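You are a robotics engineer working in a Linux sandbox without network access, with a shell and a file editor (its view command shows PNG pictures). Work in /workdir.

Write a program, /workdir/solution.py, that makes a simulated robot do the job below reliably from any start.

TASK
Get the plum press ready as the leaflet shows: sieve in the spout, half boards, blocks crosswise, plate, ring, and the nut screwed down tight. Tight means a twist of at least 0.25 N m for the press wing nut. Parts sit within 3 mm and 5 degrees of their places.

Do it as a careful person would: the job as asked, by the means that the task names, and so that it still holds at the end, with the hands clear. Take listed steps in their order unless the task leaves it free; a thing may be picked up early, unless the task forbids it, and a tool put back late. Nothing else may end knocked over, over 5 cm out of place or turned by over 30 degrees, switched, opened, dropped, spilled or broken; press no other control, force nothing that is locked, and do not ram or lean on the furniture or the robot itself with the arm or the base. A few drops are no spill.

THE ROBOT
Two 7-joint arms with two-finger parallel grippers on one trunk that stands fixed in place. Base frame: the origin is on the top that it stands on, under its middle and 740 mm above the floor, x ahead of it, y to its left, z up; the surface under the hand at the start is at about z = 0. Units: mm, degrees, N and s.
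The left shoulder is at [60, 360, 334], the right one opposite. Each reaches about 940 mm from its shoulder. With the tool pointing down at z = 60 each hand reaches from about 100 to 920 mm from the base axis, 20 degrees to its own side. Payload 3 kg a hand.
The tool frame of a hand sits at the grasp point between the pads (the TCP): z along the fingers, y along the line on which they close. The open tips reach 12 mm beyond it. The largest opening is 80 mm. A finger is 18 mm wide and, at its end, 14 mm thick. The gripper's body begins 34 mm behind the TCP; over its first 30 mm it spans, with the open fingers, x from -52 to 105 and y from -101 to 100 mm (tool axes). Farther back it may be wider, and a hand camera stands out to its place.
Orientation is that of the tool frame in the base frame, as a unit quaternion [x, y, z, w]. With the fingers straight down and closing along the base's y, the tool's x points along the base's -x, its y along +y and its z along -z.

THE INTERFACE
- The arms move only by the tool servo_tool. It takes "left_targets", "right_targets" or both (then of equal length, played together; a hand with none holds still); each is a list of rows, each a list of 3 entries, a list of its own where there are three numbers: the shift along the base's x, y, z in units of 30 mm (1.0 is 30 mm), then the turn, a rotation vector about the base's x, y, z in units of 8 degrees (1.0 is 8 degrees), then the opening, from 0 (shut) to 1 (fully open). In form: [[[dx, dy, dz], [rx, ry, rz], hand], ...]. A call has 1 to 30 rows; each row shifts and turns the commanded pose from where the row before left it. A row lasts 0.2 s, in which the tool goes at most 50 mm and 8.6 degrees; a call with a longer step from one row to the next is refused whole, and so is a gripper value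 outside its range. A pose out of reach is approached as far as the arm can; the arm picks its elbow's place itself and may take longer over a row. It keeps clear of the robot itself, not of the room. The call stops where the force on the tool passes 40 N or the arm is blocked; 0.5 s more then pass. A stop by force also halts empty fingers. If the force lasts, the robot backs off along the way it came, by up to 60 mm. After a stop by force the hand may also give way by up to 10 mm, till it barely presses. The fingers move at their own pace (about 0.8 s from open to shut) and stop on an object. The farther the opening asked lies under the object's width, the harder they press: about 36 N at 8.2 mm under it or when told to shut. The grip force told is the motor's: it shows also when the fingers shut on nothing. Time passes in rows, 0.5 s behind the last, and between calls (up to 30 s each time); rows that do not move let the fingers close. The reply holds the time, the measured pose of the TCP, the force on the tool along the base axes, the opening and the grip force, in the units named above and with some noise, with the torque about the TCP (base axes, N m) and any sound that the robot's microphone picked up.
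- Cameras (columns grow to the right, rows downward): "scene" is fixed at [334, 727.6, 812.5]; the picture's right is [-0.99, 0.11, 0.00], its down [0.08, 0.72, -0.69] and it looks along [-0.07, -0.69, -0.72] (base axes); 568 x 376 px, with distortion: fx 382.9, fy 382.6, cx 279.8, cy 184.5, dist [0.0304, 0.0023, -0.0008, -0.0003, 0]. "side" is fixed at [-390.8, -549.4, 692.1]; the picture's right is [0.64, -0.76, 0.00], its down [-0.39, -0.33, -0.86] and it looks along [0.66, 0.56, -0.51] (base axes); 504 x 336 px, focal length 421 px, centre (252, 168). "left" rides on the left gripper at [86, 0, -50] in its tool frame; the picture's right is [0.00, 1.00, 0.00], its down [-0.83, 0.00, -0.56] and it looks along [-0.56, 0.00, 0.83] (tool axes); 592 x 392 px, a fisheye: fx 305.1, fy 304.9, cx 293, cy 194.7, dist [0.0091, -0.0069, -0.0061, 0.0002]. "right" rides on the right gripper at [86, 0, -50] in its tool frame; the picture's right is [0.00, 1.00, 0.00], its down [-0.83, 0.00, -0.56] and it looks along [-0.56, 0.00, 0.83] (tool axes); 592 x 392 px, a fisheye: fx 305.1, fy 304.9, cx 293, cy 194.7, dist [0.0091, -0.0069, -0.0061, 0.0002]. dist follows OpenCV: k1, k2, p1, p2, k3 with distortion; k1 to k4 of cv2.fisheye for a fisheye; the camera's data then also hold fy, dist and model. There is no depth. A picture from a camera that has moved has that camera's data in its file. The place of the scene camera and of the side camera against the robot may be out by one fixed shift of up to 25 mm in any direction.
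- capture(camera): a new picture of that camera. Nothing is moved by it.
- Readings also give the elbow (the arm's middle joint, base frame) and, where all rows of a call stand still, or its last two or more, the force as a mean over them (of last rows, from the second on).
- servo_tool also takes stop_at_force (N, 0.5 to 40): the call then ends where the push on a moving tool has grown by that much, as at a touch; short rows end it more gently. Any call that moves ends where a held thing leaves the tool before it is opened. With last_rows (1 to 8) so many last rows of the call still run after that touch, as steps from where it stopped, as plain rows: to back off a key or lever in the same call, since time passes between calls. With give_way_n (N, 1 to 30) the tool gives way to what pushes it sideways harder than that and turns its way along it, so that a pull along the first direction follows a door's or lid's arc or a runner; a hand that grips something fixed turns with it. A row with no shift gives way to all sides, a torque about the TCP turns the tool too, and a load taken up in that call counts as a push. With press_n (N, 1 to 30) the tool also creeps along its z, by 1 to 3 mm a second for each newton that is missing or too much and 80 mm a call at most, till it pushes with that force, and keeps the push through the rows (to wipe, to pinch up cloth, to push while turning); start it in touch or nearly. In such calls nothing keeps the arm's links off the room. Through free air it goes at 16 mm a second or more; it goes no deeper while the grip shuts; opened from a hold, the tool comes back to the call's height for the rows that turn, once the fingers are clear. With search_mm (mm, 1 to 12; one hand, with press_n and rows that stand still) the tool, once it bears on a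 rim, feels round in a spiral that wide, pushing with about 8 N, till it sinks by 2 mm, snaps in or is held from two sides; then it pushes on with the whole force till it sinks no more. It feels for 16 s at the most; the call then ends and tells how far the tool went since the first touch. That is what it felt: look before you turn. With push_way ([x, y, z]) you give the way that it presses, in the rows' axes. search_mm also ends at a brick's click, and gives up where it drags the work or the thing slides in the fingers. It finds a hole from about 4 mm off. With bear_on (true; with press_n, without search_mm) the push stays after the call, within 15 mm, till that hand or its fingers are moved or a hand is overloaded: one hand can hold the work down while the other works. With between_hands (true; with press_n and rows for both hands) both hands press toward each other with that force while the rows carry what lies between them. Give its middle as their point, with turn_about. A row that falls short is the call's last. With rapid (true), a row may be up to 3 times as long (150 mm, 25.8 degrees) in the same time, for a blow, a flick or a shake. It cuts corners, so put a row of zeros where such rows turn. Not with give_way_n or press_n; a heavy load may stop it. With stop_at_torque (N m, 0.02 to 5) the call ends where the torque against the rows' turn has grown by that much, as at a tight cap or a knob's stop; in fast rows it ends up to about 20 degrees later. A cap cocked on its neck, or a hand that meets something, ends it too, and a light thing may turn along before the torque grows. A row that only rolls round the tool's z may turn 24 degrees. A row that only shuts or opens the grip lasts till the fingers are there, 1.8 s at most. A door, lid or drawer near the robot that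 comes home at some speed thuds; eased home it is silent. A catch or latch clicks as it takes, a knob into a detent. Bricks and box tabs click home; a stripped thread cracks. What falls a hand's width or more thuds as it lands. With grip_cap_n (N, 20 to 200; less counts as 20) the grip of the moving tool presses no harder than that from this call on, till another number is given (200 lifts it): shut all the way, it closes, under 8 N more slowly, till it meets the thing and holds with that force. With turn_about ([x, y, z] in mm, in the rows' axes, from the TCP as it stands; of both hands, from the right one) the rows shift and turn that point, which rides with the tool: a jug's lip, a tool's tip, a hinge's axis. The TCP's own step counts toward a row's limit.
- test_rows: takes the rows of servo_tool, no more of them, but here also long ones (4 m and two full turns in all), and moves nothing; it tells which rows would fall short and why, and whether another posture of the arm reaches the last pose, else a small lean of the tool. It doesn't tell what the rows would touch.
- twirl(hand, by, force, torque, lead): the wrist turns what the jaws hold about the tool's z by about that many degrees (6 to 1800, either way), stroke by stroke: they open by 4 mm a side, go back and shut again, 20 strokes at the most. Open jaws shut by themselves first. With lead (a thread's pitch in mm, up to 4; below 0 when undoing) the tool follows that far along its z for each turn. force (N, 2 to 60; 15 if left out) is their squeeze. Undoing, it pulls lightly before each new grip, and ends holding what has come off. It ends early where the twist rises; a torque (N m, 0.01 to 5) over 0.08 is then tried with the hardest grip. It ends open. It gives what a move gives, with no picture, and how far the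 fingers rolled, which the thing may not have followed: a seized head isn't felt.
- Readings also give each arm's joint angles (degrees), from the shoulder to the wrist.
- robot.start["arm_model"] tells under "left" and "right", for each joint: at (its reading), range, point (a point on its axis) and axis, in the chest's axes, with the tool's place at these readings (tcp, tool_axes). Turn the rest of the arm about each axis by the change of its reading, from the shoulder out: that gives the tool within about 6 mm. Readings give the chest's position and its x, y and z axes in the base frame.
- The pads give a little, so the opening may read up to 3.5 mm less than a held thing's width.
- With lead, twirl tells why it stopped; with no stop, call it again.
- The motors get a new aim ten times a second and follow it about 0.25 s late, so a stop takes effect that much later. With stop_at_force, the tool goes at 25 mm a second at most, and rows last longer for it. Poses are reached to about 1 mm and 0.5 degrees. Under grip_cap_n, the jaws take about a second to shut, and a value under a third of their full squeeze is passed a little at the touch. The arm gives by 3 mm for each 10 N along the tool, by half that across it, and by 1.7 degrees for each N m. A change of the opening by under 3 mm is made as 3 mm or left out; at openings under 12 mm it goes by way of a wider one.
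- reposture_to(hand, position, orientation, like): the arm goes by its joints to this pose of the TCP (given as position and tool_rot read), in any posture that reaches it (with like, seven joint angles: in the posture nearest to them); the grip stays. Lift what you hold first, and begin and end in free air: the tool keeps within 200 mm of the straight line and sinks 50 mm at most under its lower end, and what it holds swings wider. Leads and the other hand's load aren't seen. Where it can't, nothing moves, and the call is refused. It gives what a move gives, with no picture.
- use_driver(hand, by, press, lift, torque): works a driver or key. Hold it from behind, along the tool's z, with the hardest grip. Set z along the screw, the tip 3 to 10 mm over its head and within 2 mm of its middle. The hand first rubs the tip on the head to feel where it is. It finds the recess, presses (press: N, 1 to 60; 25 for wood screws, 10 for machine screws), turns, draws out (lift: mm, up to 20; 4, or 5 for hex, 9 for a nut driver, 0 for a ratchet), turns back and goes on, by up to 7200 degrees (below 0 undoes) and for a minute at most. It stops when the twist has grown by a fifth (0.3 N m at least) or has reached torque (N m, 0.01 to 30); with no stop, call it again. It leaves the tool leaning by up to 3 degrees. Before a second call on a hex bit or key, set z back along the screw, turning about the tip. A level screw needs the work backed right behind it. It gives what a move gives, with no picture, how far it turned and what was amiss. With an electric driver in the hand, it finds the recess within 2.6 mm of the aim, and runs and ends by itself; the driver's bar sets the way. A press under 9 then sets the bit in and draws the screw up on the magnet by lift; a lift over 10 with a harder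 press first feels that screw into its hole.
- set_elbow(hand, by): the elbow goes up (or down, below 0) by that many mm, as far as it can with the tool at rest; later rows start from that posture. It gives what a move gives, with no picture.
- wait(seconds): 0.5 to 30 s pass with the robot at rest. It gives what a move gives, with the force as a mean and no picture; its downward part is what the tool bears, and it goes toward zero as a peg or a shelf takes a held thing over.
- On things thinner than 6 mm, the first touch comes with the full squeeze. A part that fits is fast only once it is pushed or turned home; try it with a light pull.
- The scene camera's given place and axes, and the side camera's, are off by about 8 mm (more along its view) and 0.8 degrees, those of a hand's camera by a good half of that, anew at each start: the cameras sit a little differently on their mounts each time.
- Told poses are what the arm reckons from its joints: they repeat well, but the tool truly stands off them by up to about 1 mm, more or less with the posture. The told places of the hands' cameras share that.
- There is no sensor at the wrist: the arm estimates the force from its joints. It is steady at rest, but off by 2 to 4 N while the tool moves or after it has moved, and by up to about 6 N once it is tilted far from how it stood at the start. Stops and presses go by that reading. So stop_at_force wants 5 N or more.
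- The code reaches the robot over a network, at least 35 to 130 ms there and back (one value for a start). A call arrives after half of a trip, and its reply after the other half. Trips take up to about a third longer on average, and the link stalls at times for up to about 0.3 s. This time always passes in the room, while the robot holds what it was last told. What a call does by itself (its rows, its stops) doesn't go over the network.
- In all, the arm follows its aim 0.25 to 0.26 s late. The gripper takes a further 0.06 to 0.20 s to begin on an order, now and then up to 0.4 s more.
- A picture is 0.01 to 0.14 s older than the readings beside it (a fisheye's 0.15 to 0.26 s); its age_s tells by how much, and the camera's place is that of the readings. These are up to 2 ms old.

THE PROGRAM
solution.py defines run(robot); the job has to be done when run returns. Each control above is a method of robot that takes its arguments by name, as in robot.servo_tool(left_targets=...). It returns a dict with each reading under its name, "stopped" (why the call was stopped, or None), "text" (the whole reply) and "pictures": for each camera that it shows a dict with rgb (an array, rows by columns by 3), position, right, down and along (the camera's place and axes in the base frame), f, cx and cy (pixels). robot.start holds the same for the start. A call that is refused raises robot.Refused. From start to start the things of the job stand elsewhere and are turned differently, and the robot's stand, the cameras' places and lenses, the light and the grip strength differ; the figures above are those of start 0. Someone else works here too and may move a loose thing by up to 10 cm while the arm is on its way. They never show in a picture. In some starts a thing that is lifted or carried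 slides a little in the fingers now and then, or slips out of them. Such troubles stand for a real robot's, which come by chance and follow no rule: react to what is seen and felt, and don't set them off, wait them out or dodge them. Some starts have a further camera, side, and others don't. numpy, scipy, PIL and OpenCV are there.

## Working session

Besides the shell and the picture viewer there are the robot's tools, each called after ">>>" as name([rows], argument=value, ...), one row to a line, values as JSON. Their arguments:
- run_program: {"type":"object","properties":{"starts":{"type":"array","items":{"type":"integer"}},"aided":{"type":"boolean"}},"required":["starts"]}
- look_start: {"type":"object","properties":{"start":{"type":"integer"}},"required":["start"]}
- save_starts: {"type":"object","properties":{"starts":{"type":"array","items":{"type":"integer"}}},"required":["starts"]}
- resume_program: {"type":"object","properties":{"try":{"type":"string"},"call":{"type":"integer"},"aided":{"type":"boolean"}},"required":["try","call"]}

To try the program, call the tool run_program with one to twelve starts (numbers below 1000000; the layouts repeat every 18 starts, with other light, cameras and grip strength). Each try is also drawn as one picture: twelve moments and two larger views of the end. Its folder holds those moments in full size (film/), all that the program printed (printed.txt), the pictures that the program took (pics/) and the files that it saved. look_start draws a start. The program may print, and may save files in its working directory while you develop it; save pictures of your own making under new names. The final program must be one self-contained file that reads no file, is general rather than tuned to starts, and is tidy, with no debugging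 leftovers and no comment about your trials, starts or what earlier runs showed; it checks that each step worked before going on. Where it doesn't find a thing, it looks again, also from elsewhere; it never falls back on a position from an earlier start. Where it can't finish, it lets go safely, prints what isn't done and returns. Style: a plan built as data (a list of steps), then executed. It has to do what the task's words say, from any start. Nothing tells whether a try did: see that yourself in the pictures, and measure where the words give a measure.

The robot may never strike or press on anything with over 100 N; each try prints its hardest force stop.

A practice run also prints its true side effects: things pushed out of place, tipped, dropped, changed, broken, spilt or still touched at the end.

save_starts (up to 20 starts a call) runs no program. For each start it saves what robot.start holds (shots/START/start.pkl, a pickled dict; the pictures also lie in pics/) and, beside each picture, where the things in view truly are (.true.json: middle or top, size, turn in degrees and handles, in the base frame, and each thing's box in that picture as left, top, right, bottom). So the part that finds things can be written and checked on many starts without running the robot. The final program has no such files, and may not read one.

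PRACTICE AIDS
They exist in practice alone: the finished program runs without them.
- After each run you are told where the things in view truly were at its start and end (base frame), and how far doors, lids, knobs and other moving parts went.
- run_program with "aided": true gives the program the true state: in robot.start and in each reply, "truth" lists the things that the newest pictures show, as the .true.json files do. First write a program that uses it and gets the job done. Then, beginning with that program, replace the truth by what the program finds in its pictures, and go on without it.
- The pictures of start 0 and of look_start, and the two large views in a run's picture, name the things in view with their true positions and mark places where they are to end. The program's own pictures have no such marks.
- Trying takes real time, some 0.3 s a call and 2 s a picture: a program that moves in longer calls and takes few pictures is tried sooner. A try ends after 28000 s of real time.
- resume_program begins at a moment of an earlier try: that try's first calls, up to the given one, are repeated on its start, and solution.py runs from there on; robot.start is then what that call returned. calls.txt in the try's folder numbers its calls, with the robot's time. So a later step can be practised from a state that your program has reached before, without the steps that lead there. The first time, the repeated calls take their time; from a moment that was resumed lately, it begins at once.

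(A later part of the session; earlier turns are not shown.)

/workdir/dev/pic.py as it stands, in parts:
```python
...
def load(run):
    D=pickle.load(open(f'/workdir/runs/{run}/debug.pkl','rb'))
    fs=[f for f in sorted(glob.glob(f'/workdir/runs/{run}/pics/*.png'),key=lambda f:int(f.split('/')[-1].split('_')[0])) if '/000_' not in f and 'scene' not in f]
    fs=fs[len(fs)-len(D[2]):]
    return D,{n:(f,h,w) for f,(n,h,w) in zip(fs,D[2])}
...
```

```bash
cd /workdir; cat src/d_motion.py; cat tmp/t186.py; cat dev/dry.py
```

```text
# ---------------------------------------------------------------- the arms

ROW_MM, ROW_DEGREES, FULL_OPENING = 30.0, 8.0, 80.0
BASE_SPACE, SHOULDER_SPACE = 103.0, 145.0  # how near a hand may come to an arm's upright axis and to its shoulder
ELBOW_ASIDE = 110.0  # how far an elbow may stand beside its arm's upright plane


class Setback(Exception):
    """Something did not go as planned, and has to be looked at again."""


class NoWay(Setback):
    """No clear way was found for a move."""


class Hopeless(Setback):
    """Another attempt would not help."""


def clearance(balls, bodies):
    """For each set of balls (x, y, z, radius), the least gap to the bodies."""
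    flat = balls.reshape(-1, 4)
    gaps = np.full(len(flat), FAR)
    for body in bodies:
        size = norm(body.shape.high - body.shape.low) / 2
        near = np.flatnonzero(norm(flat[:, :3] - body.middle) - flat[:, 3] < size + FAR)
        gaps[near] = np.minimum(gaps[near], body.distance(flat[near, :3], flat[near, 3]))
    return gaps.reshape(balls.shape[:2]).min(1)


def carried(poses, balls):
    points = put(poses, balls[..., :3])
    return np.concatenate([points, np.broadcast_to(balls[..., 3:], (*points.shape[:2], 1))], 2)


def above(tool, height):
    """The tool, or a stack of them, drawn back upward in the plane of its fingers."""
    jaws = tool[..., :3, 1]
    return pose(height * unit(UP - jaws * jaws[..., 2:])) @ tool


def behind(tool, distance):
    return tool @ pose((0, 0, -distance))


class Linkage:
    """The kinematics of one arm, for many postures at once."""

    def __init__(self, start, name):
        model = start["arm_model"][name]
        chest = pose(start["chest position"])
        chest[:3, :3] = np.transpose(start["chest axes"])
        self.at = np.array(model["at"])
        self.low, self.high = np.transpose(model["range"])
        self.points = put(chest, np.array(model["point"]))
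        self.axes = unit(np.array(model["axis"]) @ chest[:3, :3].T)
        self.tcp = put(chest, np.array(model["tcp"]))
        self.tool_axes = chest[:3, :3] @ np.transpose(model["tool_axes"])

    def forward(self, joints):
        turn, shift = np.tile(np.eye(3), (len(joints), 1, 1)), 0
        points, axes = [], []
        for point, axis, angle in zip(self.points, self.axes, np.radians(joints - self.at).T):
            points.append(turn @ point + shift)
            axes.append(turn @ axis)
            turn = turn @ Rotation.from_rotvec(angle[:, None] * axis).as_matrix()
            shift = points[-1] - turn @ point
        return turn @ self.tcp + shift, turn @ self.tool_axes, np.stack(points, 1), np.stack(axes, 1)

    def solve(self, poses, joints, rounds=25):
        """Joint angles near the given ones for each pose, and by how much they miss it."""
        for _ in range(rounds):
            tcp, turn, points, axes = self.forward(joints)
            miss = np.c_[(poses[:, :3, 3] - tcp) / 300,
                         Rotation.from_matrix(poses[:, :3, :3] @ turn.transpose(0, 2, 1)).as_rotvec()]
            slopes = np.concatenate([np.cross(axes, tcp[:, None] - points) / 300, axes], 2)
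            for _ in range(2):
                damped = slopes.transpose(0, 2, 1) @ slopes + 1e-3 * np.eye(6)
                step = (slopes @ np.linalg.solve(damped, miss[..., None]))[..., 0]
                at_stop = ((joints <= self.low) & (step < 0)) | ((joints >= self.high) & (step > 0))
                slopes = slopes * ~at_stop[..., None]
            step /= np.maximum(1, np.abs(step).max(1, keepdims=True) / 0.35)
            joints = np.clip(joints + np.degrees(step), self.low, self.high)
        return joints, 300 * norm(miss)

    def next_posture(self, tool, joints):
        return self.solve(tool[None], joints[None], rounds=5)[0][0]

    def elbow_aside(self, joints):
        shoulder, *_, elbow, wrist = self.forward(joints[None])[2][0, :5]
        return abs(dot(elbow - shoulder, unit(np.cross(UP, wrist - shoulder))))

    def stretch(self, poses, joints):
        """How many of the poses the hand goes through, a few at least, till the elbow has strayed aside."""
        for count, tool in enumerate(poses, 1):
            joints = self.next_posture(tool, joints)
            if count > 3 and self.elbow_aside(joints) > ELBOW_ASIDE + 10:
                return count
        return len(poses)

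    def balls(self, joints):
        """The wrist, the forearm and the elbow as balls; the elbow's leaves it room to stray."""
        _, _, points, axes = self.forward(joints)
        wrist, elbow, pitch = points[:, 4], points[:, 3], axes[:, 5]
        centres = [wrist + 70 * pitch, wrist - 70 * pitch]
        centres += [wrist + share * (elbow - wrist) for share in (0, 0.2, 0.4, 0.7, 1)]
        radii = np.tile([66] * 6 + [150], (len(joints), 1))
        return np.dstack([np.stack(centres, 1), radii])


class Arm:
    """One arm with its hand and camera.  Both arms share the `readings`, and the `doubts`:
    the spots that have to be looked at again."""

    def __init__(self, robot, name, readings, doubts):
        self.robot, self.name, self.readings, self.doubts = robot, name, readings, doubts
        self.side = 1 if name == "left" else -1
        self.other = None
        self.linkage = Linkage(robot.start, name)
        self.shoulder = self.linkage.points[0]
        self.mount = np.eye(4)
        self.asked = FULL_OPENING
        self.dice = np.random.default_rng(0)
        self.load = None  # the part held, with its pose in the tool frame
        self.load_width, self.tries = 0.0, 0
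        self.aside = True  # whether it is out of the other arm's way
        self.held_up = []  # the goals on the way to which it was held up

    def reading(self, name):
        return np.array(self.readings[f"{self.name}_{name}"])

    @property
    def pose(self):
        frame = pose(self.reading("position"))
        frame[:3, :3] = Rotation.from_quat(self.reading("tool_rot")).as_matrix()
        return frame

    @property
    def width(self):
        return float(self.reading("width"))

    @property
    def held(self):
        """The load where it is now."""
        return self.load.at(self.pose @ self.load.pose)

    @property
    def bodies(self):
        return [Body(hand(round(self.width)), self.pose)] + ([self.held] if self.load else [])

    def note(self, reply):
        """Takes in the robot's reply, and tells why the call was stopped, if it was."""
        self.readings.update(reply)
        for arm in (self, self.other):
            if arm.load and arm.width < max(arm.load_width - 6, arm.load_width / 2):
                part, arm.load = arm.held, None
                self.doubts.append(part.middle)
                raise Setback(f"the {part.kind.name} slipped out of the hand")
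        return reply["stopped"]

    def look(self):
        self.note(self.robot.wait(seconds=0.5))
        return View(self.robot.capture(camera=self.name)["pictures"][self.name], self.mount, self.width)

    # Paths run straight in polar terms: radius, bearing and height from the shoulder, then the
    # hand's heading against that bearing, its tilt and its roll.

    def polar(self, frames):
        offset = frames[..., :3, 3] - self.shoulder
        yaw, tilt, roll = Rotation.from_matrix(frames[..., :3, :3] @ DOWN[:3, :3]).as_euler("ZYX", degrees=True).T
        heading = wrap(yaw - bearing(offset), -45 * self.side)
        return np.stack([norm(offset[..., :2]), bearing(offset), frames[..., 2, 3], heading, tilt, roll], -1)

    def from_polar(self, terms):
        radius, azimuth, z, heading, tilt, roll = np.transpose(terms)
        outward = pose(self.shoulder * [1, 1, 0], azimuth) @ pose(np.c_[radius, 0 * z, z], heading, tilt, roll)
        return outward @ DOWN

    def path(self, corners, step=16.0):
        terms = [corners[0]]
        for a, b in zip(corners, corners[1:]):
            length = norm((b - a) * [1, np.radians(max(a[0], b[0])), 1, 2, 3, 3])
            terms += list(np.linspace(a, b, int(np.ceil(length / step)) + 1)[1:])
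        return self.from_polar(terms)

    def postures(self, poses):
        """For each pose of the hand, the joint angles with the elbow raised, and by how much they miss it."""
        seeds = np.tile([0.0, 15, 0, 125, 0, 50, 0], (len(poses), 1))
        seeds[:, [0, 2, 6]] = self.side * self.polar(poses)[:, [1, 1, 3]] * [-0.5, -0.45, 0.9]
        return self.linkage.solve(poses, seeds)

    def judge(self, poses, opening, bodies, load=None):
        """For each pose of the hand, the gap to the bodies and how awkward it is (inf: out of reach)."""
        poses = np.asarray(poses)
        terms = self.polar(poses)
        joints, miss = self.postures(poses)
        balls = carried(poses, hand_balls(opening))
        gap = np.minimum(clearance(balls, bodies), clearance(self.linkage.balls(joints), bodies))
        if load:
            gap = np.minimum(gap, clearance(carried(poses @ load.pose, load.shape.outline), bodies))
        offsets = balls[..., :3] - self.shoulder * np.array([[1, 1, 1], [1, -1, 1]])[:, None, None]
        room = np.minimum(norm(offsets[..., :2]) - BASE_SPACE, norm(offsets) - SHOULDER_SPACE)
        own = (room - balls[..., 3]).min((0, 2))
        low = (balls[..., 2] - balls[..., 3] - 3 * (HAND_BALLS[:, 2] < -10)).min(1)
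        spare = np.minimum(joints - self.linkage.low, self.linkage.high - joints).min(1)
        strain = (2 * ramp(spare, 15, 0) + 3 * ramp(joints[:, 5], 30, 0) + 2 * ramp(own, 20, 0)
                  + (terms[:, 3] / 120) ** 2 + 3 * ramp(np.abs(terms[:, 3]), 100, 140) + (terms[:, 0] / 600) ** 2)
        return gap, np.where((miss < 1) & (own > 0) & (low > 0.5) & (spare > 0.5), strain, np.inf)

    def grazes(self, poses, last, bodies):
        """Whether the forearm would graze a body on the way through the poses and straight on to the last.
        Left to itself the arm moves its joints as little as it can, and so leaves the planned postures."""
        shifts = np.linspace(0, 1, 10)[:, None] * between(poses[-1], last)[0]
        poses = np.concatenate([poses, pose(shifts) @ poses[-1]])
        postures = [self.reading("joint angles")]
        for tool, raised in zip(poses, self.postures(poses)[0]):
            joints = self.linkage.next_posture(tool, postures[-1])
            postures.append(raised if self.linkage.elbow_aside(joints) > ELBOW_ASIDE else joints)
        gaps = clearance(self.linkage.balls(np.array(postures))[:, :-1], bodies)
        return gaps.min() < min(gaps[0] - 1, 5)

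    def rows(self, poses):
        rows = []
        for a, b in zip(poses, poses[1:]):
            shift, turn = between(a, b)
            rows.append([list(shift / ROW_MM), list(turn / ROW_DEGREES), self.asked / FULL_OPENING])
        return rows

    def reaches(self, poses, last):
        """Asks the robot whether the hand can go from where it is through these poses."""
        chosen = np.unique(np.linspace(0, len(poses) - 1, 29).round().astype(int))
        rows = self.rows([self.pose, *poses[chosen], last])
        return "fall short" not in self.robot.test_rows(**{f"{self.name}_targets": rows})["text"]

    def play(self, rows, **options):
        for first in range(0, len(rows), 30):
            stopped = self.note(self.robot.servo_tool(**{f"{self.name}_targets": rows[first:first + 30]}, **options))
            if stopped:
                return stopped
        return None

    def slide(self, goal, step=10.0, **options):
        """A short, straight move.  Tells why it was stopped, if it was."""
        shift, turn = between(self.pose, goal)
        count = int(max(norm(shift) / step, 3 * norm(turn) / step)) + 1
        row = [list(shift / count / ROW_MM), list(turn / count / ROW_DEGREES), self.asked / FULL_OPENING]
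        return self.play([row] * count, **options)

    def feel_to(self, goal, step):
        """Moves toward the goal till something is met, and tells how far short it stays.
        After a stop it yields a little to the side; the stop counts once it repeats at the same place."""
        short, unloaded = np.inf, self.reading("wrist_force")
        for _ in range(6):
            stopped = self.slide(goal, step, stop_at_force=7)
            before, short = short, norm(between(self.pose, goal)[0])
            if not stopped or short < 2.5 or short > before - 1.5:
                break
            goal = shifted(goal, *np.clip(0.12 * (self.reading("wrist_force") - unloaded)[:2], -0.8, 0.8))
        return short

    def screw(self, angle, step, **options):
        """Turns the hand clockwise about the upright."""
        count = round(abs(angle) / step)
        row = [[0, 0, 0], [0, 0, -angle / count / ROW_DEGREES], self.asked / FULL_OPENING]
        return self.play([row] * count, **options)

    def set_jaws(self, opening):
        if opening != self.asked:
            self.asked = min(float(opening), FULL_OPENING)
            self.play(self.rows([self.pose] * 3))

    def catch(self, part, hold, width):
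        """Shuts the jaws on the part, and tells whether they hold it."""
        self.set_jaws(0)
        if max(width - 7, width / 2) < self.width < width + 2:
            self.load, self.load_width, self.tries = part.at(inv(hold)), self.width, 0
        return self.load is not None

    def routes(self, start, goal, opening, bodies):
        """The clear ways from one pose to another, best first, each with its gaps.
        Plain arches are tried first, then arches that swerve at both ends."""
        a, b = self.polar(start), self.polar(goal)
        levels = sorted({max(a[2], b[2], level) for level in (0, 130, 230, 340, 400)})

        def arch(first, last, z):
            return [a, first, *[np.r_[end[:2], max(z, end[2]), end[3:]] for end in (first, last)], last, b]

        def swerve(end):
            change = self.dice.normal(size=6) * [45, 7, 30, 20, 8, 0] + [15, 0, 50, -0.15 * end[3], 0, 0]
            return end + change * self.dice.random()

        ways, roomy = [], False
        options = [[a, b]] + [arch(a, b, z) for z in levels]
        for _ in range(5):
            for corners in options:
                poses = self.path(corners)
                gap, strain = self.judge(poses, opening, bodies, self.load)
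                least = np.min([np.where(norm((poses - poses[end])[:, :3, 3]) < 130, bound, FAR)
                                for end, bound in ((0, gap[0] - 1), (-1, max(gap[-1] - 1, 0)))], 0)
                if np.all(gap > np.minimum(least, 5)) and np.isfinite(strain[1:]).all():
                    ways.append(((1 + 0.3 * strain[1:] + 8 * ramp(gap[1:], 30, 0) ** 2).sum(), poses, gap))
                    roomy |= np.all(gap > np.minimum(least, 15))
            if roomy:
                break
            options = [arch(swerve(a), swerve(b), self.dice.choice(levels)) for _ in range(12)]
        return [way[1:] for way in sorted(ways, key=lambda way: way[0])]

    def raise_elbow(self):
        """Brings back an elbow that has strayed aside: the ways are planned with it raised."""
        if self.linkage.elbow_aside(self.reading("joint angles")) > ELBOW_ASIDE:
            self.note(self.robot.set_elbow(hand=self.name, by=300))

    def follow(self, poses):
        """Goes through the poses, one to a row.  Where it is held up, it backs off along them."""
        last = 0
        while last < len(poses) - 1:
            first = last
            last += self.linkage.stretch(poses[first + 1:first + 15], self.reading("joint angles"))
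            stopped = self.play(self.rows(poses[first:last + 1]))
            if stopped or apart(self.pose, poses[last]) > 10:
                self.held_up.append(poses[-1])
                reached = np.argmin([apart(self.pose, tool) for tool in poses])
                for tool in poses[:reached][::-1][1:6:2]:
                    self.slide(tool)
                self.raise_elbow()
                raise Setback(f"the {self.name} arm was held up: {stopped}")
            self.raise_elbow()

    def travel(self, goal, bodies, opening=None, then=None):
        """Goes to the goal by a clear way, the slower the nearer it passes to things, and has the
        jaws at `opening` there.  The pose `then` has to be in reach from the goal."""
        opening = self.asked if opening is None else opening
        narrow, last = min(self.asked, opening), goal if then is None else then
        failures = sum(apart(goal, earlier) < 50 for earlier in self.held_up)
        ways = self.routes(self.pose, goal, self.width if self.load else narrow, bodies) if failures < 2 else []
        for poses, gap in ways[:4]:
            if not self.grazes(poses, last, bodies) and self.reaches(poses, last):
                break
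        else:
            raise NoWay(f"the {self.name} arm has no clear way")
        moves = [between(a, b) for a, b in zip(poses, poses[1:])]
        paces = np.clip(0.7 * np.minimum(gap[:-1], gap[1:]), 7, 40)
        times = np.cumsum([0] + [max(norm(shift) / pace, norm(turn) / min(8, pace / 3), 1e-6)
                                 for (shift, turn), pace in zip(moves, paces)])
        ticks = np.linspace(0, times[-1], int(times[-1]) + 2)
        timed = np.transpose([np.interp(ticks, times, column) for column in self.polar(poses).T])
        self.aside = False
        self.set_jaws(narrow)
        self.follow(self.from_polar(timed))
        if self.grazes(goal[None], last, bodies):
            raise NoWay(f"the {self.name} forearm has no room to go on")
        self.set_jaws(opening)


import sys,pickle; sys.path.insert(0,'/workdir/dev')
from dry import *
r=Fake(186); J=Job(r,PLAN); r.arms={a.name:a for a in J.arms}
for a in J.arms: print(a.name,a.pose[:3,3],a.polar(a.pose),a.reading('joint angles'),a.shoulder)
arm=J.arms[0]
camera = pose((330,280,0), 0, 34) @ DOWN @ pose(-CAMERA[:3, 3]) @ CAMERA @ pose((0, 0, -480)); goal=camera@inv(CAMERA)
B=J.bodies()+arm.other.bodies
print('goal',goal[:3,3],arm.polar(goal),arm.judge(np.array([arm.pose,goal]),80,B))
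ways=arm.routes(arm.pose,goal,80,B); print(len(ways))
P=arm.path([arm.polar(arm.pose),arm.polar(goal)]); g,s=arm.judge(P,80,B); print(g,s,arm.postures(P)[1])
for p,g in ways[:4]: print(arm.grazes(p,goal,B))
import sys,time,pickle; sys.path.insert(0,'/workdir/dev')
import sol; from sol import *
np.set_printoptions(precision=1,suppress=True,linewidth=200)
class Fake:
    class Refused(Exception): pass
    def __init__(s,k):
        s.start=pickle.load(open(f'/workdir/shots/{k}/start.pkl','rb')); s.now=dict(s.start,stopped=None); s.t=0; s.ww=1
    def wait(s,seconds): s.t+=seconds; return s.now
    def set_elbow(s,hand,by): a=s.arms[hand]; s.now[hand+'_joint angles']=a.postures(a.pose[None])[0][0]; return s.now
    def test_rows(s,**k): return {'text':'ok'}
    def servo_tool(s,**k):
        for h in ('left','right'):
            for d,r,o in k.get(h+'_targets',[]):
                assert norm(np.array(d))*30<=50 and norm(np.array(r))*8<=8.6,(d,r)
                s.now[h+'_position']=np.array(s.now[h+'_position'])+np.array(d)*30
                s.now[h+'_tool_rot']=(Rotation.from_rotvec(np.array(r)*8,degrees=True)*Rotation.from_quat(s.now[h+'_tool_rot'])).as_quat()
                _joints(s,h); s.now[h+'_width']=o*80 if o else max(s.ww-1,0); s.t+=.2
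        s.t+=.5
        return s.now
sol.settle=lambda *a,**k:1.0; sol.screened=lambda *a:False
import types; Arm.look=lambda s:types.SimpleNamespace(eye=put(s.pose,CAMERA[:3,3]))
def _joints(s,h):
    T=pose(s.now[h+'_position']); T[:3,:3]=Rotation.from_quat(s.now[h+'_tool_rot']).as_matrix()
    s.now[h+'_joint angles']=s.arms[h].linkage.next_posture(T,np.array(s.now[h+'_joint angles']))
GR=[0]; _gr=Arm.grazes
def _gr2(*a): r=_gr(*a); GR[0]+=r; return r
Arm.grazes=_gr2
_fg=Job.forget
def _hunt(j,kind): j.doubts.clear(); j.loose+=[p for p in _GONE]; _GONE.clear()
_GONE=[]
def _fg2(j,p): _fg(j,p); _GONE.append(p)
Job.forget=_fg2; Job.hunt=_hunt
ROOM=[13]
_ap=Job.approach
def _ap2(j,p,room): ROOM[0]=room; return _ap(j,p,room)
Job.approach=_ap2
def world(k):
    W=pickle.load(open('/workdir/tmp/worlds.pkl','rb'))[k]
    r=Fake(k); J=Job(r,PLAN); r.arms={a.name:a for a in J.arms}; GR[0]=0; J.done[PLAN[0]]=None; J.press=Body(PRESS,W[0]); J.leaflet=Body(LEAFLET,W[1]); J.loose=[Part(KINDS[n].shape,p,KINDS[n]) for n,p in W[2]]
    J.fixed.append(Body(WALLS,pose(J.press.pose[:3,3])))
    for a in J.arms: a.aside=False; J.park(a)
    return r,J
def play(r,J,steps,tries=6):
    out=[]; oa=Job.reach; ol=Job.let_go
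    def ap(job,arm,tool,o=None,**k):
        if o is not None: r.ww=o-ROOM[0]
        ok=oa(job,arm,tool,o,**k); t=arm.polar(tool)
        if ok and o is not None: out.append(f"{'DRAG' if o==80 else round(r.ww)}:{arm.name[0]} r{t[0]:.0f} h{t[3]:.0f} t{t[4]:.0f}")
        return ok
    def lg(job,arm,*a): t=arm.polar(arm.pose); out[-1]+=f">h{t[3]:.0f} t{t[4]:.0f}"; return ol(job,arm,*a)
    Job.reach=ap; Job.let_go=lg; ok=True
    for st in steps:
        if st.action=='tighten': continue
        for _ in range(tries):
            try: J.done[st]=getattr(J,st.action)(st); break
            except Setback as e:
                if 'had to be drawn' not in str(e): out.append('!!'+str(e).replace('part had to change its hold','REGRASP').replace('the ',''))
        else: ok=False; break
    Job.reach=oa; Job.let_go=ol
    return ok,out
def main(k):
    r,J=world(k); t0=time.time(); ok,out=play(r,J,PLAN[1:])
    short=' '.join(x.split(':')[0]+x.split(':')[1][0] if ':' in x else x for x in out)
    print(k,'OK' if ok else 'FAIL',round(r.t),round(time.time()-t0),'graze',GR[0],' | '.join(out) if len(sys.argv)==2 else short,flush=True)
if __name__=="__main__":
    for k in sys.argv[1:]: main(int(k))
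```

```bash
cd /workdir; sed -n 308,340p src/f_task.py; cat src/e_holds.py; python tmp/t186.py
```

```text
    def drags(self, part):
        """Ways to draw a part into the open under a fingertip: arm, touch and shift."""
        others = self.bodies(part)
        shifts = [np.r_[way, 0] for length in (35, 70, 105, 140) for way in arc(length, 0, 360, 17)[:-1]]
        ends = {part.at(shifted(part.pose, *shift)): shift for shift in shifts
                if (gaps := gaps_on_way(part, shift, others)).min() > min(gaps[0] - 0.5, 4) and gaps[-1] > 8}
        if not ends or not (grasps := self.grasps(list(ends), others, part.upright)):
            return
        touches, leans = touches_on(part, self.dice)
        starts = {arm: leans + cost_of(arm, touches, FULL_OPENING, others, (-2, HOVER), 3.5) for arm in self.arms}
        for end in dict.fromkeys(g.part for g in sorted(grasps, key=lambda g: g.cost + norm(ends[g.part]) / 25)):
            for arm in sorted(self.arms, key=lambda arm: starts[arm].min()):
                best = np.argsort(starts[arm])[:80]
                costs = starts[arm][best] + sum(
                    cost_of(arm, shifted(touches[best], *share * ends[end]), FULL_OPENING, others, (-2,), 3.5) / 5
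                    for share in np.linspace(0.2, 1, 5))
                if np.isfinite(costs).any():
                    yield arm, touches[best[costs.argmin()]], ends[end]

    def draw_out(self, parts):
        for part in (part for part in parts if part.middle[2] < 30):
            for arm, touch, shift in islice(self.drags(part), 8):
                if self.reach(arm, touch, FULL_OPENING):
                    self.confirm(arm, part)
                    arm.slide(above(touch, 8))
                    if arm.feel_to(above(touch, -16), 2) < 2.5:
                        arm.slide(above(touch, HOVER))
                        raise self.lose(part, "was not felt under the fingertip")
                    arm.play(arm.rows([arm.pose] * 6), **BEARING_DOWN)
                    start = arm.pose
                    arm.slide(shifted(start, *shift), 2.5, stop_at_force=15, **BEARING_DOWN)
                    part.pose = shifted(part.pose, *between(start, arm.pose)[0][:2])
                    arm.slide(above(arm.pose, HOVER))
# ---------------------------------------------------------------- holds
# A hold is a pose of the tool in the frame of a part.  Holds come in sets: poses, widths and costs.

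HOVER = 45.0  # height over a grasp from which the hand looks at it
ROOM_TO_TAKE, ROOM_TO_LEAVE = 13.0, 7.0  # how much wider than the part the jaws open
DETOUR = 14.0  # the cost of setting a part down to take it anew
STAND_OFF = 60.0  # how far apart the hands wait before and after a handover
ALLOWED_MM, ALLOWED_DEGREES = 3.0, 5.0  # how far a part may sit from its place
SLIPS = sorted({  # the ways in which a part may have slid between the pads, least first
    *product((-3, 0, 3), (0,), (-3, 0, 3), (0,), (-4, 0, 4), (0,)),
    *product(range(-18, 19, 6), (0,), (-6, 0, 6), (0,), range(-45, 46, 9), (0,)),
    *[(0, 0, 0, roll, 0, 0) for roll in (7, -7, 14, -14)],
}, key=norm)


@dataclass
class Grasp:
    arm: Arm
    part: Part
    hold: np.ndarray
    width: float
    cost: float

    def tool(self, height=0.0):
        return above(self.part.pose @ self.hold, height)


def turns(kind):
    """The turns that leave a part looking the same."""
    return [pose(yaw=yaw) for yaw in range(0, 360, kind.period or 15)]


def fingers_at(spot, heading, tilt, roll=0):
    """The pose of a hand that has the lowest edge of its fingers at the spot;
    with a roll, the lowest corner of its wide open fingers."""
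    corner = np.stack(np.broadcast_arrays(-9 * np.sign(tilt), -(FULL_OPENING / 2 + 14) * np.sign(roll), 12), -1)
    return pose(spot, heading, tilt, roll) @ DOWN @ pose(-corner)


def as_set(shape, rows):
    """The set of those holds in which the camera sees the part well: not too near, nor from a block's end."""
    eyes = np.reshape([put(hold, CAMERA[:3, 3]) for hold, _, _ in rows], (-1, 3))
    end_on = (shape is BLOCK) & (norm((eyes - shape.middle)[:, 1:]) < 30)
    rows = list(compress(rows, (shape.distance(eyes) > 25) & ~end_on))
    holds, widths, costs = (np.array([row[column] for row in rows]) for column in range(3))
    return holds.reshape(-1, 4, 4), widths, costs


@lru_cache(maxsize=None)
def planned_holds(kind):
    """The holds in which a part is put in its place."""
    return as_set(kind.shape, [
        (spin @ pose(grip.spot, heading) @ fingers_at((along, 0, 0), 0, tilt),
         grip.width, abs(tilt) / 50 + (along / 25) ** 2)
        for grip in kind.grips
        for heading, along, tilt, spin in product(grip.headings, grip.alongs, grip.tilts, turns(kind))])


def leaves(part, tools, openings):
    """The least gap to the part and to the table as the open hand rises from each of these poses."""
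    stages = [carried(above(tools, height), hand_balls(openings)) for height in (0, 8, 16, 30)]
    return np.min([(stages[0][..., 2] - stages[0][..., 3]).min(1), *[clearance(balls, [part]) for balls in stages]], 0)


def sets_down(part, holds, widths):
    """Whether the part can be stood upright on the table in each of these holds."""
    return (holds[:, 2, 2] < -0.4) & (leaves(part.at(pose()), holds, widths + ROOM_TO_LEAVE) > -0.5)


def pinches(part, dice, count=60000):
    """Makeshift holds from above on a part that lies anyhow: the jaws close along one of its axes,
    or a little more level than that, and both pads bear on it well within their edges."""
    skin = put(part.pose, part.shape.skin)
    axes = np.array([sign * axis for spin in turns(part.kind)
                     for axis in (part.pose @ spin)[:3, :3].T for sign in (1, -1)])
    jaws = dice.choice(axes[np.abs(axes[:, 2]) < 0.65], count)
    slope = np.degrees(np.arcsin(jaws[:, 2]))
    askew = np.sign(slope) * np.minimum(np.abs(slope), dice.choice([0, 7, 14], count))
    tools = pose(dice.choice(skin, count) + dice.normal(0, 4, (count, 3)), bearing(jaws) - 90, 0, slope - askew)

    def pinch(tool, skew):
        x, y, z = put(inv(tool), skin).T
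        inward = np.minimum(9 - np.abs(x), 9.5 - np.abs(z - 2.5))
        pad, core = y[inward > 0], y[inward > 3]
        if not core.size or not max(np.ptp(pad) - 0.7, 5) < np.ptp(core) < FULL_OPENING - ROOM_TO_TAKE:
            return None
        tool = tool @ pose((0, (pad.min() + pad.max()) / 2, 0))
        if put(tool, hand_balls(np.ptp(pad) + ROOM_TO_TAKE)[:, :3])[:, 2].min() < 1.5:
            return None
        borne = min(np.sum(pad < pad.min() + 1), np.sum(pad > pad.max() - 1))
        lever = np.hypot(x.mean(), z.mean())
        return inv(part.pose) @ tool, np.ptp(pad), 30 / (borne + 3) + abs(skew) / 7 + (lever / 25) ** 2

    rows = filter(None, map(pinch, tools @ pose(tilt=dice.uniform(-35, 55, count)) @ DOWN, askew))
    holds, widths, costs = as_set(part.shape, list(islice(rows, 400)))
    keep = leaves(part, part.pose @ holds, widths + ROOM_TO_TAKE) > 1.5
    return holds[keep], widths[keep], (costs + DETOUR * (2 - sets_down(part, holds, widths)))[keep]


def takeovers(load, width):
    """The planned holds in which a second hand can take the load from the first, best first."""
    holds, widths, costs = planned_holds(load.kind)
    giver = [Body(hand(round(width + room)), behind(inv(load.pose), back))
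             for room, back in ((0, 0), (ROOM_TO_LEAVE + 1, 0), (ROOM_TO_LEAVE + 1, 20))]
    gaps = np.min([clearance(carried(behind(holds, back), hand_balls(widths + room)), giver)
                   for room, back in ((0, 0), (ROOM_TO_TAKE, 0), (ROOM_TO_TAKE, 20), (ROOM_TO_TAKE, 45))], 0)
    costs = costs + 40 / np.maximum(gaps, 1)
    best = [i for i in np.argsort(costs) if gaps[i] > 4][:16]
    return holds[best], widths[best], costs[best]


def leads_on(grasp):
    """Whether the part can be set down upright or handed over after this grasp."""
    return (sets_down(grasp.part, grasp.hold[None], grasp.width)[0]
            or len(takeovers(grasp.part.at(inv(grasp.hold)), grasp.width)[0]) > 2)


def touches_on(part, dice):
    """Many poses in which a finger of the open hand bears on the top of the part, and how unsure each is.
    They lie along the part's highest face, and the sure ones have solid stuff right under the finger."""
    share, heading, tilt, roll = dice.uniform([-1, 0, -33, -42], [1, 360, 55, 42], (12000, 4)).T
    size, points = part.shape.high - part.shape.low, part.points
    face = points[points[:, 2] > points[:, 2].max() - 2] if part.flat else points
    spots = face.mean(0) + np.outer(share, part.pose[:3, size.argmax()] * (size.max() / 2 - 16))
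    spots[:, 2] = [points[norm((points - spot)[:, :2]) < 19, 2].max(initial=0) for spot in spots]
    hollow = part.distance(spots - 8 * UP) > -2.5
    return fingers_at(spots, heading, tilt, roll), np.abs(np.abs(roll) - 10) / 30 + 2 * np.abs(share) + 10 * hollow


def cost_of(arm, tools, openings, bodies, distances, least, away=above):
    """How cramped and awkward it is to come to each pose from these distances (inf: it can't be done)."""
    tools = np.reshape(tools, (-1, 4, 4))
    openings = np.broadcast_to(openings, len(tools))
    costs = np.where(tools[:, 2, 2] < (-0.4 if away is above else 0.5), 0, np.inf)
    for distance, first in product(distances, range(0, len(tools), 500)):
        live = first + np.flatnonzero(np.isfinite(costs[first:first + 500]))
        if len(live):
            gap, strain = arm.judge(away(tools[live], distance), openings[live], bodies)
            cramp = np.where(gap > least, 8 * (least + 0.3) / (np.maximum(gap, least) + 0.3), np.inf)
            costs[live] += (strain + cramp) / (1 + 2 * (distance > 0))
    return costs


def cheapest(costs, count):
    return [i for i in np.argsort(costs)[:count] if np.isfinite(costs[i])]


def gaps_on_way(part, shift, bodies):
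    """The part's gaps to the bodies at even steps of a straight move."""
    poses = np.array([shifted(part.pose, *share * shift) for share in np.linspace(0, 1, 2 + int(norm(shift) / 10))])
    return clearance(carried(poses, part.shape.outline), bodies)


def error_of(part, goal):
    """How far the part is from the goal, as a share of what is allowed."""
    off = inv(goal) @ part.pose
    lean = np.degrees(np.arccos(np.clip(off[2, 2], -1, 1)))
    period = part.kind.period
    spin = abs(wrap(bearing(off[:, 0]) * 360 / period) * period / 360) if period else 0
    distance = norm(put(off, part.shape.middle * (UP if period < 360 else 1)) - part.shape.middle)
    return max(distance / ALLOWED_MM, np.hypot(lean, spin) / ALLOWED_DEGREES)


left [353.7 376.8 474.6] [294.    3.3 474.6  -3.3  -0.1   0. ] [  4.3 -48.3  -4.9 139.1  -3.7  89.    1.1] [ 60.2 360.  333.8]
right [478.7  78.8 471.1] [606.5  46.3 471.1 -46.3   0.    0. ] [42.8  8.5  3.9 87.3 -0.6 84.2 46.7] [  60.  -360.   333.8]
goal [371.3 280.  390.5] [321.3 -14.4 390.5  14.4  34.   -0. ] (array([60. , -7.2]), array([0.2, 0.3]))
0
[60.  60.  60.  60.  60.  60.  54.  43.4 35.  21.6  6.7 -7.2] [0.2 0.2 0.2 0.3 0.3 0.3 0.3 0.3 0.3 0.3 0.3 0.3] [0. 0. 0. 0. 0. 0. 0. 0. 0. 0. 0. 0.]
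```

```bash
cd /workdir; ls; ls shots | tr '\n' ' '; ls -d tries/* 2>/dev/null | tail -5; nproc; sed -n 1,145p src/b_shapes.py
```

```text
dev
pics
runs
shots
solution.py
src
start0
tmp
0 1 10 11 12 13 14 15 16 17 183 186 2 3 4 5 6 7 8 9 2
# ---------------------------------------------------------------- the things

SPOUT, SPOUT_TOP, RIM, PLUMS, SPINDLE_TOP = -116.8, 102.0, 174.3, 164.0, 280.6

STAVES = Prism([rect(62, 70.8, -7.15, 7.15, 90 + k * 360 / 22) for k in range(22)], 160, RIM, show="t")
PRESS = Shape([  # the spindle is the z axis, the spout lies toward -x
    STAVES,
    Tube(72.5, 62, 90, RIM - 8, show=""),
    Tube(62, 0, 90, PLUMS, show=""),
    Prism([rect(52, 62, -1.5, 1.5, yaw) for yaw in (90, -90)], PLUMS, RIM, show=""),
    Tube(95.6, 90.5, 80, SPOUT_TOP, show="t"),
    Tube(91, 0, 78, 90, show=""),
    Tube(24, 19.2, 65, SPOUT_TOP, (SPOUT, 0), "tu"),
    Tube(34, 0, 0, 52, (SPOUT, 0), ""),
    Tube(7, 0, PLUMS, SPINDLE_TOP - 3, show="tu"),
    Tube(4, 0, SPINDLE_TOP - 3, SPINDLE_TOP, show=""),
    *[Prism([[(78, 80), (78, 60), (98, 12), (98, 0), (129, 0), (129, 16), (116, 20), (96, 80)]],
            -15, 15, pose(yaw=yaw, roll=90), "") for yaw in (0, 120, -120)],
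])
LEAFLET = Shape([Prism([[(0, 0), (193, 0), (134, 265)]], -210, 210, pose(roll=90))], 12)
MAST = Shape([
    Tube(47, 0, 0, 85),
    Prism([rect(-85, 75, -29, 29)], 85, 108),
    Prism([rect(-20, 20, -20, 20)], 0, 800, pose((-10, 0, 100), tilt=-10)),
], 30)
WALLS = Shape([Prism([rect(470, 500, -800, 800), rect(-600, 460, -800, -770)], 0, 1200)], 200)  # from the press
ARM_FOOT = Shape([Tube(72, 0, 0, 420), Prism([rect(-150, 40, -98, 98)], 0, 20)], 30)

SIEVE = Shape([Tube(22, 14, 18, 29), Tube(15.7, 0, 0, 18, show="bu")], 2)
BOARD = Shape([
    Prism([np.vstack([arc(60, -87.1, 87.1, 40), arc(9, 70.5, -70.5, 7)])], 0, 14),
    Prism([rect(30, 43, -18, 18)], 14, 28),
])
BLOCK = Shape([Prism([[(-52, 0), (52, 0), (52, 22), (46, 22), (46, 17), (18, 17), (18, 22),
                       (-18, 22), (-18, 17), (-46, 17), (-46, 22), (-52, 22)]], -12, 12, pose(roll=90))])
PLATE = Shape([Tube(45, 8, 0, 7), Tube(18, 8, 7, 21)])
RING = Shape([Tube(17, 8.5, 0, 9)], 2)
NUT = Shape([Tube(15, 7.5, 0, 24), Prism([rect(13.5, 29, -4.75, 4.75, 90 * k) for k in range(4)], 8, 23)], 2)


@dataclass(frozen=True)
class Grip:
    """A way to take a part, in its frame: the jaws close across one of the `headings` at `spot`,
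    where the lowest corner of the fingers comes to lie, or `along` further toward the heading."""
    spot: tuple
    width: float
    headings: tuple = (0,)
    alongs: tuple = (0,)
    tilts: tuple = (0, 10, 20, 30, 38, 45, 52, -15, -30)


@dataclass(frozen=True)
class Kind:
    name: str
    shape: Shape
    colour: str
    count: int
    period: int  # the turn about its own z after which it looks the same; 0 if it is round
    sharp: float  # the share of its edges that a picture shows at the least
    grips: tuple
    rolls: tuple = (0, 180)  # the turns about its own x after which it looks much the same from above


KINDS = {kind.name: kind for kind in (
    Kind("sieve", SIEVE, "warm", 1, 0, 0.8, (Grip((0, 0, 19.5), 44),)),
    Kind("board", BOARD, "warm", 2, 360, 0.72, (Grip((36.5, 0, 16), 14, (90, -90), (0, 4, 8, 13)),
                                                Grip((36.5, 0, 16), 38, (0, 180)))),
    Kind("block", BLOCK, "warm", 6, 180, 0.8, (Grip((0, 0, 8), 24, alongs=(0, 14, 22.5, 27, 35, 42)),),
         rolls=(0, 90, 180, 270)),
    Kind("plate", PLATE, "red", 1, 0, 0.72, (Grip((0, 0, 8.5), 36),)),
    Kind("ring", RING, "warm", 1, 0, 0.58, (Grip((0, 0, 1.5), 34, tilts=(0, 10, 20, 30, 40, -15)),), rolls=(0,)),
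    Kind("nut", NUT, "dark", 1, 90, 0.58, (Grip((0, 0, 5), 58),)),
)}


@dataclass(eq=False)
class Part(Body):
    kind: Kind

    def at(self, frame):
        return Part(self.shape, frame, self.kind)

    @property
    def flat(self):
        """Whether it lies with a face on the table."""
        return np.abs(self.pose[2, :3]).max() > 0.9999 and self.middle[2] < 60

    @property
    def upright(self):
        return self.pose[2, 2] > 0.99

    def rolled(self, angle):
        middle = self.shape.middle
        return self.pose @ pose(middle, roll=angle) @ pose(-middle)

    def doubt(self, mm, degrees, free=True):
        """So much slack in each freedom that it has."""
        tilt, spin = degrees * free, degrees * bool(self.kind.period or abs(self.pose[2, 2]) < 0.9)
        return [mm, mm, mm if free else 1, tilt, tilt, spin]


# The gripper, in its tool frame.
DOWN = pose(tilt=180)
CAMERA = pose((86, 0, -50), yaw=90, roll=-34.24)


@lru_cache(maxsize=None)
def gripper(opening):
    w = opening / 2
    finger = [(w, 12), (w, -7), (w + 10, -22), (w + 10, -35), (w + 26, -35), (w + 26, -24), (w + 14, -6), (w + 14, 12)]
    return Shape([
        *[Prism([finger], -9, 9, pose(yaw=yaw, roll=90)) for yaw in (90, -90)],
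        Prism([[(-19, -34), (-26, -100), (26, -100), (19, -34)]], -101, 101, pose(roll=90)),
    ], 4)


FITTINGS = [Prism([rect(-52, -20, -18, 18)], -79, -44), Prism([rect(-12.5, 12.5, -12.5, 12.5)], -29, -4, CAMERA)]


@lru_cache(maxsize=None)
def hand(opening):
    """The gripper with its camera and wrist, as the other hand has to go round it."""
    return Shape([*gripper(opening).prisms, *FITTINGS, Prism([rect(20, 100, -10, 10)], -76, -54),
                  Prism([rect(-32, 32, -102, 102)], -150, -100), Tube(50, 0, -290, -150)], 20)


def ball_line(a, b, radius, count):
    return np.c_[np.linspace(a, b, count), np.full(count, radius)]


HAND_BALLS = np.vstack([
    *[np.c_[shape.points, np.zeros(len(shape.points))] for shape in (gripper(40), Shape(FITTINGS, 6))],
    ball_line((0, -82, -53), (0, 82, -53), 19, 15), ball_line((0, -76, -80), (0, 76, -80), 25, 11),
    ball_line((0, -70, -118), (0, 70, -118), 32, 8), ball_line((0, 0, -150), (0, 0, -230), 48, 4),
    ball_line((-36, 0, -60), (-36, 0, -64), 16, 2), ball_line((20, 0, -66), (95, 0, -64), 10, 9),
])


def hand_balls(opening):
    """The hand with its camera and wrist as rows of x, y, z and radius; a stack of them for many openings."""
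    x, y, z, _ = HAND_BALLS.T
    spread = np.outer(np.sign(y) * (np.abs(x) < 10) * (z > -33.5), [0, 1, 0, 0])
    return HAND_BALLS + np.multiply.outer((opening - 40) / 2, spread)
```

```bash
cd /workdir; ls runs | tail -20; for d in runs/045*/ runs/045*/*/; do [ -f $d/calls.txt ] && echo $d $(tail -1 $d/calls.txt | cut -c1-100); done; grep -n "def find_press" -A22 src/c_vision.py; python - <<'E'
import pickle,glob
for f in sorted(glob.glob('shots/*/start.pkl')):
    s=pickle.load(open(f,'rb')); print(f, s['left_position'], s['right_position'], s['t'])
E
```

```text
043_start178
043_start3
043_start7
044_start11
044_start173
044_start176
044_start178
044_start3
045_start183
045_start184
045_start185
045_start186
045_start187
045_start188
045_start189
045_start190
045_start191
045_start193
045_start194
045_start195
runs/045_start183/ 6605 9021.3 s servo_tool
runs/045_start184/ 558 965.1 s servo_tool
runs/045_start185/ 497 836.1 s servo_tool
runs/045_start187/ 595 1106.4 s servo_tool
runs/045_start188/ 541 920.2 s servo_tool
runs/045_start189/ 618 987.7 s servo_tool
runs/045_start190/ 494 803.0 s servo_tool
runs/045_start191/ 510 901.2 s servo_tool
runs/045_start193/ 626 1068.7 s servo_tool
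runs/045_start194/ 562 1063.5 s servo_tool
runs/045_start195/ 513 899.1 s servo_tool
207:def find_press(views, hiders):
208-    """Matches the ring of staves and the green tray with its spout."""
209-    x, y = grid(160)
210-    staves = np.abs(np.hypot(x, y) - 64) < 7
211-    tray = (np.abs(np.hypot(x, y) - 89) < 7) | (np.hypot(x - SPOUT, y) < 24)
212-    layers = [(pooled(views, "warm", RIM, hiders), stencil(staves)),
213-              (pooled(views, "green", SPOUT_TOP, hiders), stencil(tray))]
214-    found = matches(layers, range(0, 360, 6), 0.17, 100)
215-    return Body(PRESS, found[0]) if found else None
216-
217-
218-def find_leaflet(views, hiders):
219-    """Matches the foot and the two ends of the leaflet's white, sloping face."""
220-    x, y = grid(250)
221-    foot = stencil((np.abs(x - 12) < 10) & (np.abs(y) < 210), (np.abs(x + 12) < 10) & (np.abs(y) < 210))
222-    layers = [(pooled(views, "white", 5, hiders), foot)] * 3
223-    for z in (30, 70, 120):
224-        level = np.abs(x - z / 2 - 5) < 10
225-        ends = stencil(level & (np.abs(np.abs(y) - 198) < 12), level & (np.abs(np.abs(y) - 224) < 12))
226-        layers.append((pooled(views, "white", z, hiders), ends))
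227-    found = [Body(LEAFLET, place) for place in matches(layers, range(-60, 61, 3), 0.2, 40)[:6]]
228-    fits = [settle(views, body, [10, 10, 0, 0, 0, 4], 9, hiders) for body in found]
229-    return found[np.argmax(fits)] if found and max(fits) > 0.5 else None
shots/0/start.pkl [519.8, 269.7, 426.9] [589.0, -261.9, 400.1] 0.0
shots/1/start.pkl [458.0, 511.4, 423.2] [538.4, -28.7, 467.1] 0.0
shots/10/start.pkl [491.7, 193.7, 410.5] [477.8, -278.7, 390.3] 0.0
shots/11/start.pkl [483.1, -45.2, 380.1] [323.3, -494.3, 397.9] 0.0
shots/12/start.pkl [408.6, 41.7, 467.8] [453.4, -420.9, 376.3] 0.0
shots/13/start.pkl [574.1, 143.7, 384.8] [513.7, -296.7, 428.0] 0.0
shots/14/start.pkl [529.4, 450.3, 418.1] [588.0, -41.5, 471.2] 0.0
shots/15/start.pkl [566.5, 188.9, 411.1] [621.0, -261.0, 454.2] 0.0
shots/16/start.pkl [551.2, 195.1, 427.9] [645.4, -220.6, 475.5] 0.0
shots/17/start.pkl [481.7, 58.2, 409.1] [535.5, -418.7, 402.2] 0.0
shots/183/start.pkl [664.7, 186.4, 473.7] [406.0, -334.5, 419.0] 0.0
shots/186/start.pkl [353.7, 376.8, 474.6] [478.7, 78.8, 471.1] 0.0
shots/2/start.pkl [664.1, 119.7, 402.4] [559.5, -321.9, 435.3] 0.0
shots/3/start.pkl [642.4, 105.6, 467.2] [525.3, -360.7, 419.0] 0.0
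shots/4/start.pkl [461.2, 305.2, 382.3] [572.0, -160.4, 441.0] 0.0
shots/5/start.pkl [533.5, 250.5, 456.9] [513.9, -202.4, 443.9] 0.0
shots/6/start.pkl [409.6, 531.9, 405.0] [485.8, 4.5, 465.4] 0.0
shots/7/start.pkl [463.1, 507.3, 440.4] [481.2, 58.7, 425.5] 0.0
shots/8/start.pkl [495.1, 151.9, 408.8] [482.1, -317.3, 409.3] 0.0
shots/9/start.pkl [635.3, 160.9, 476.5] [576.8, -272.5, 405.7] 0.0
```

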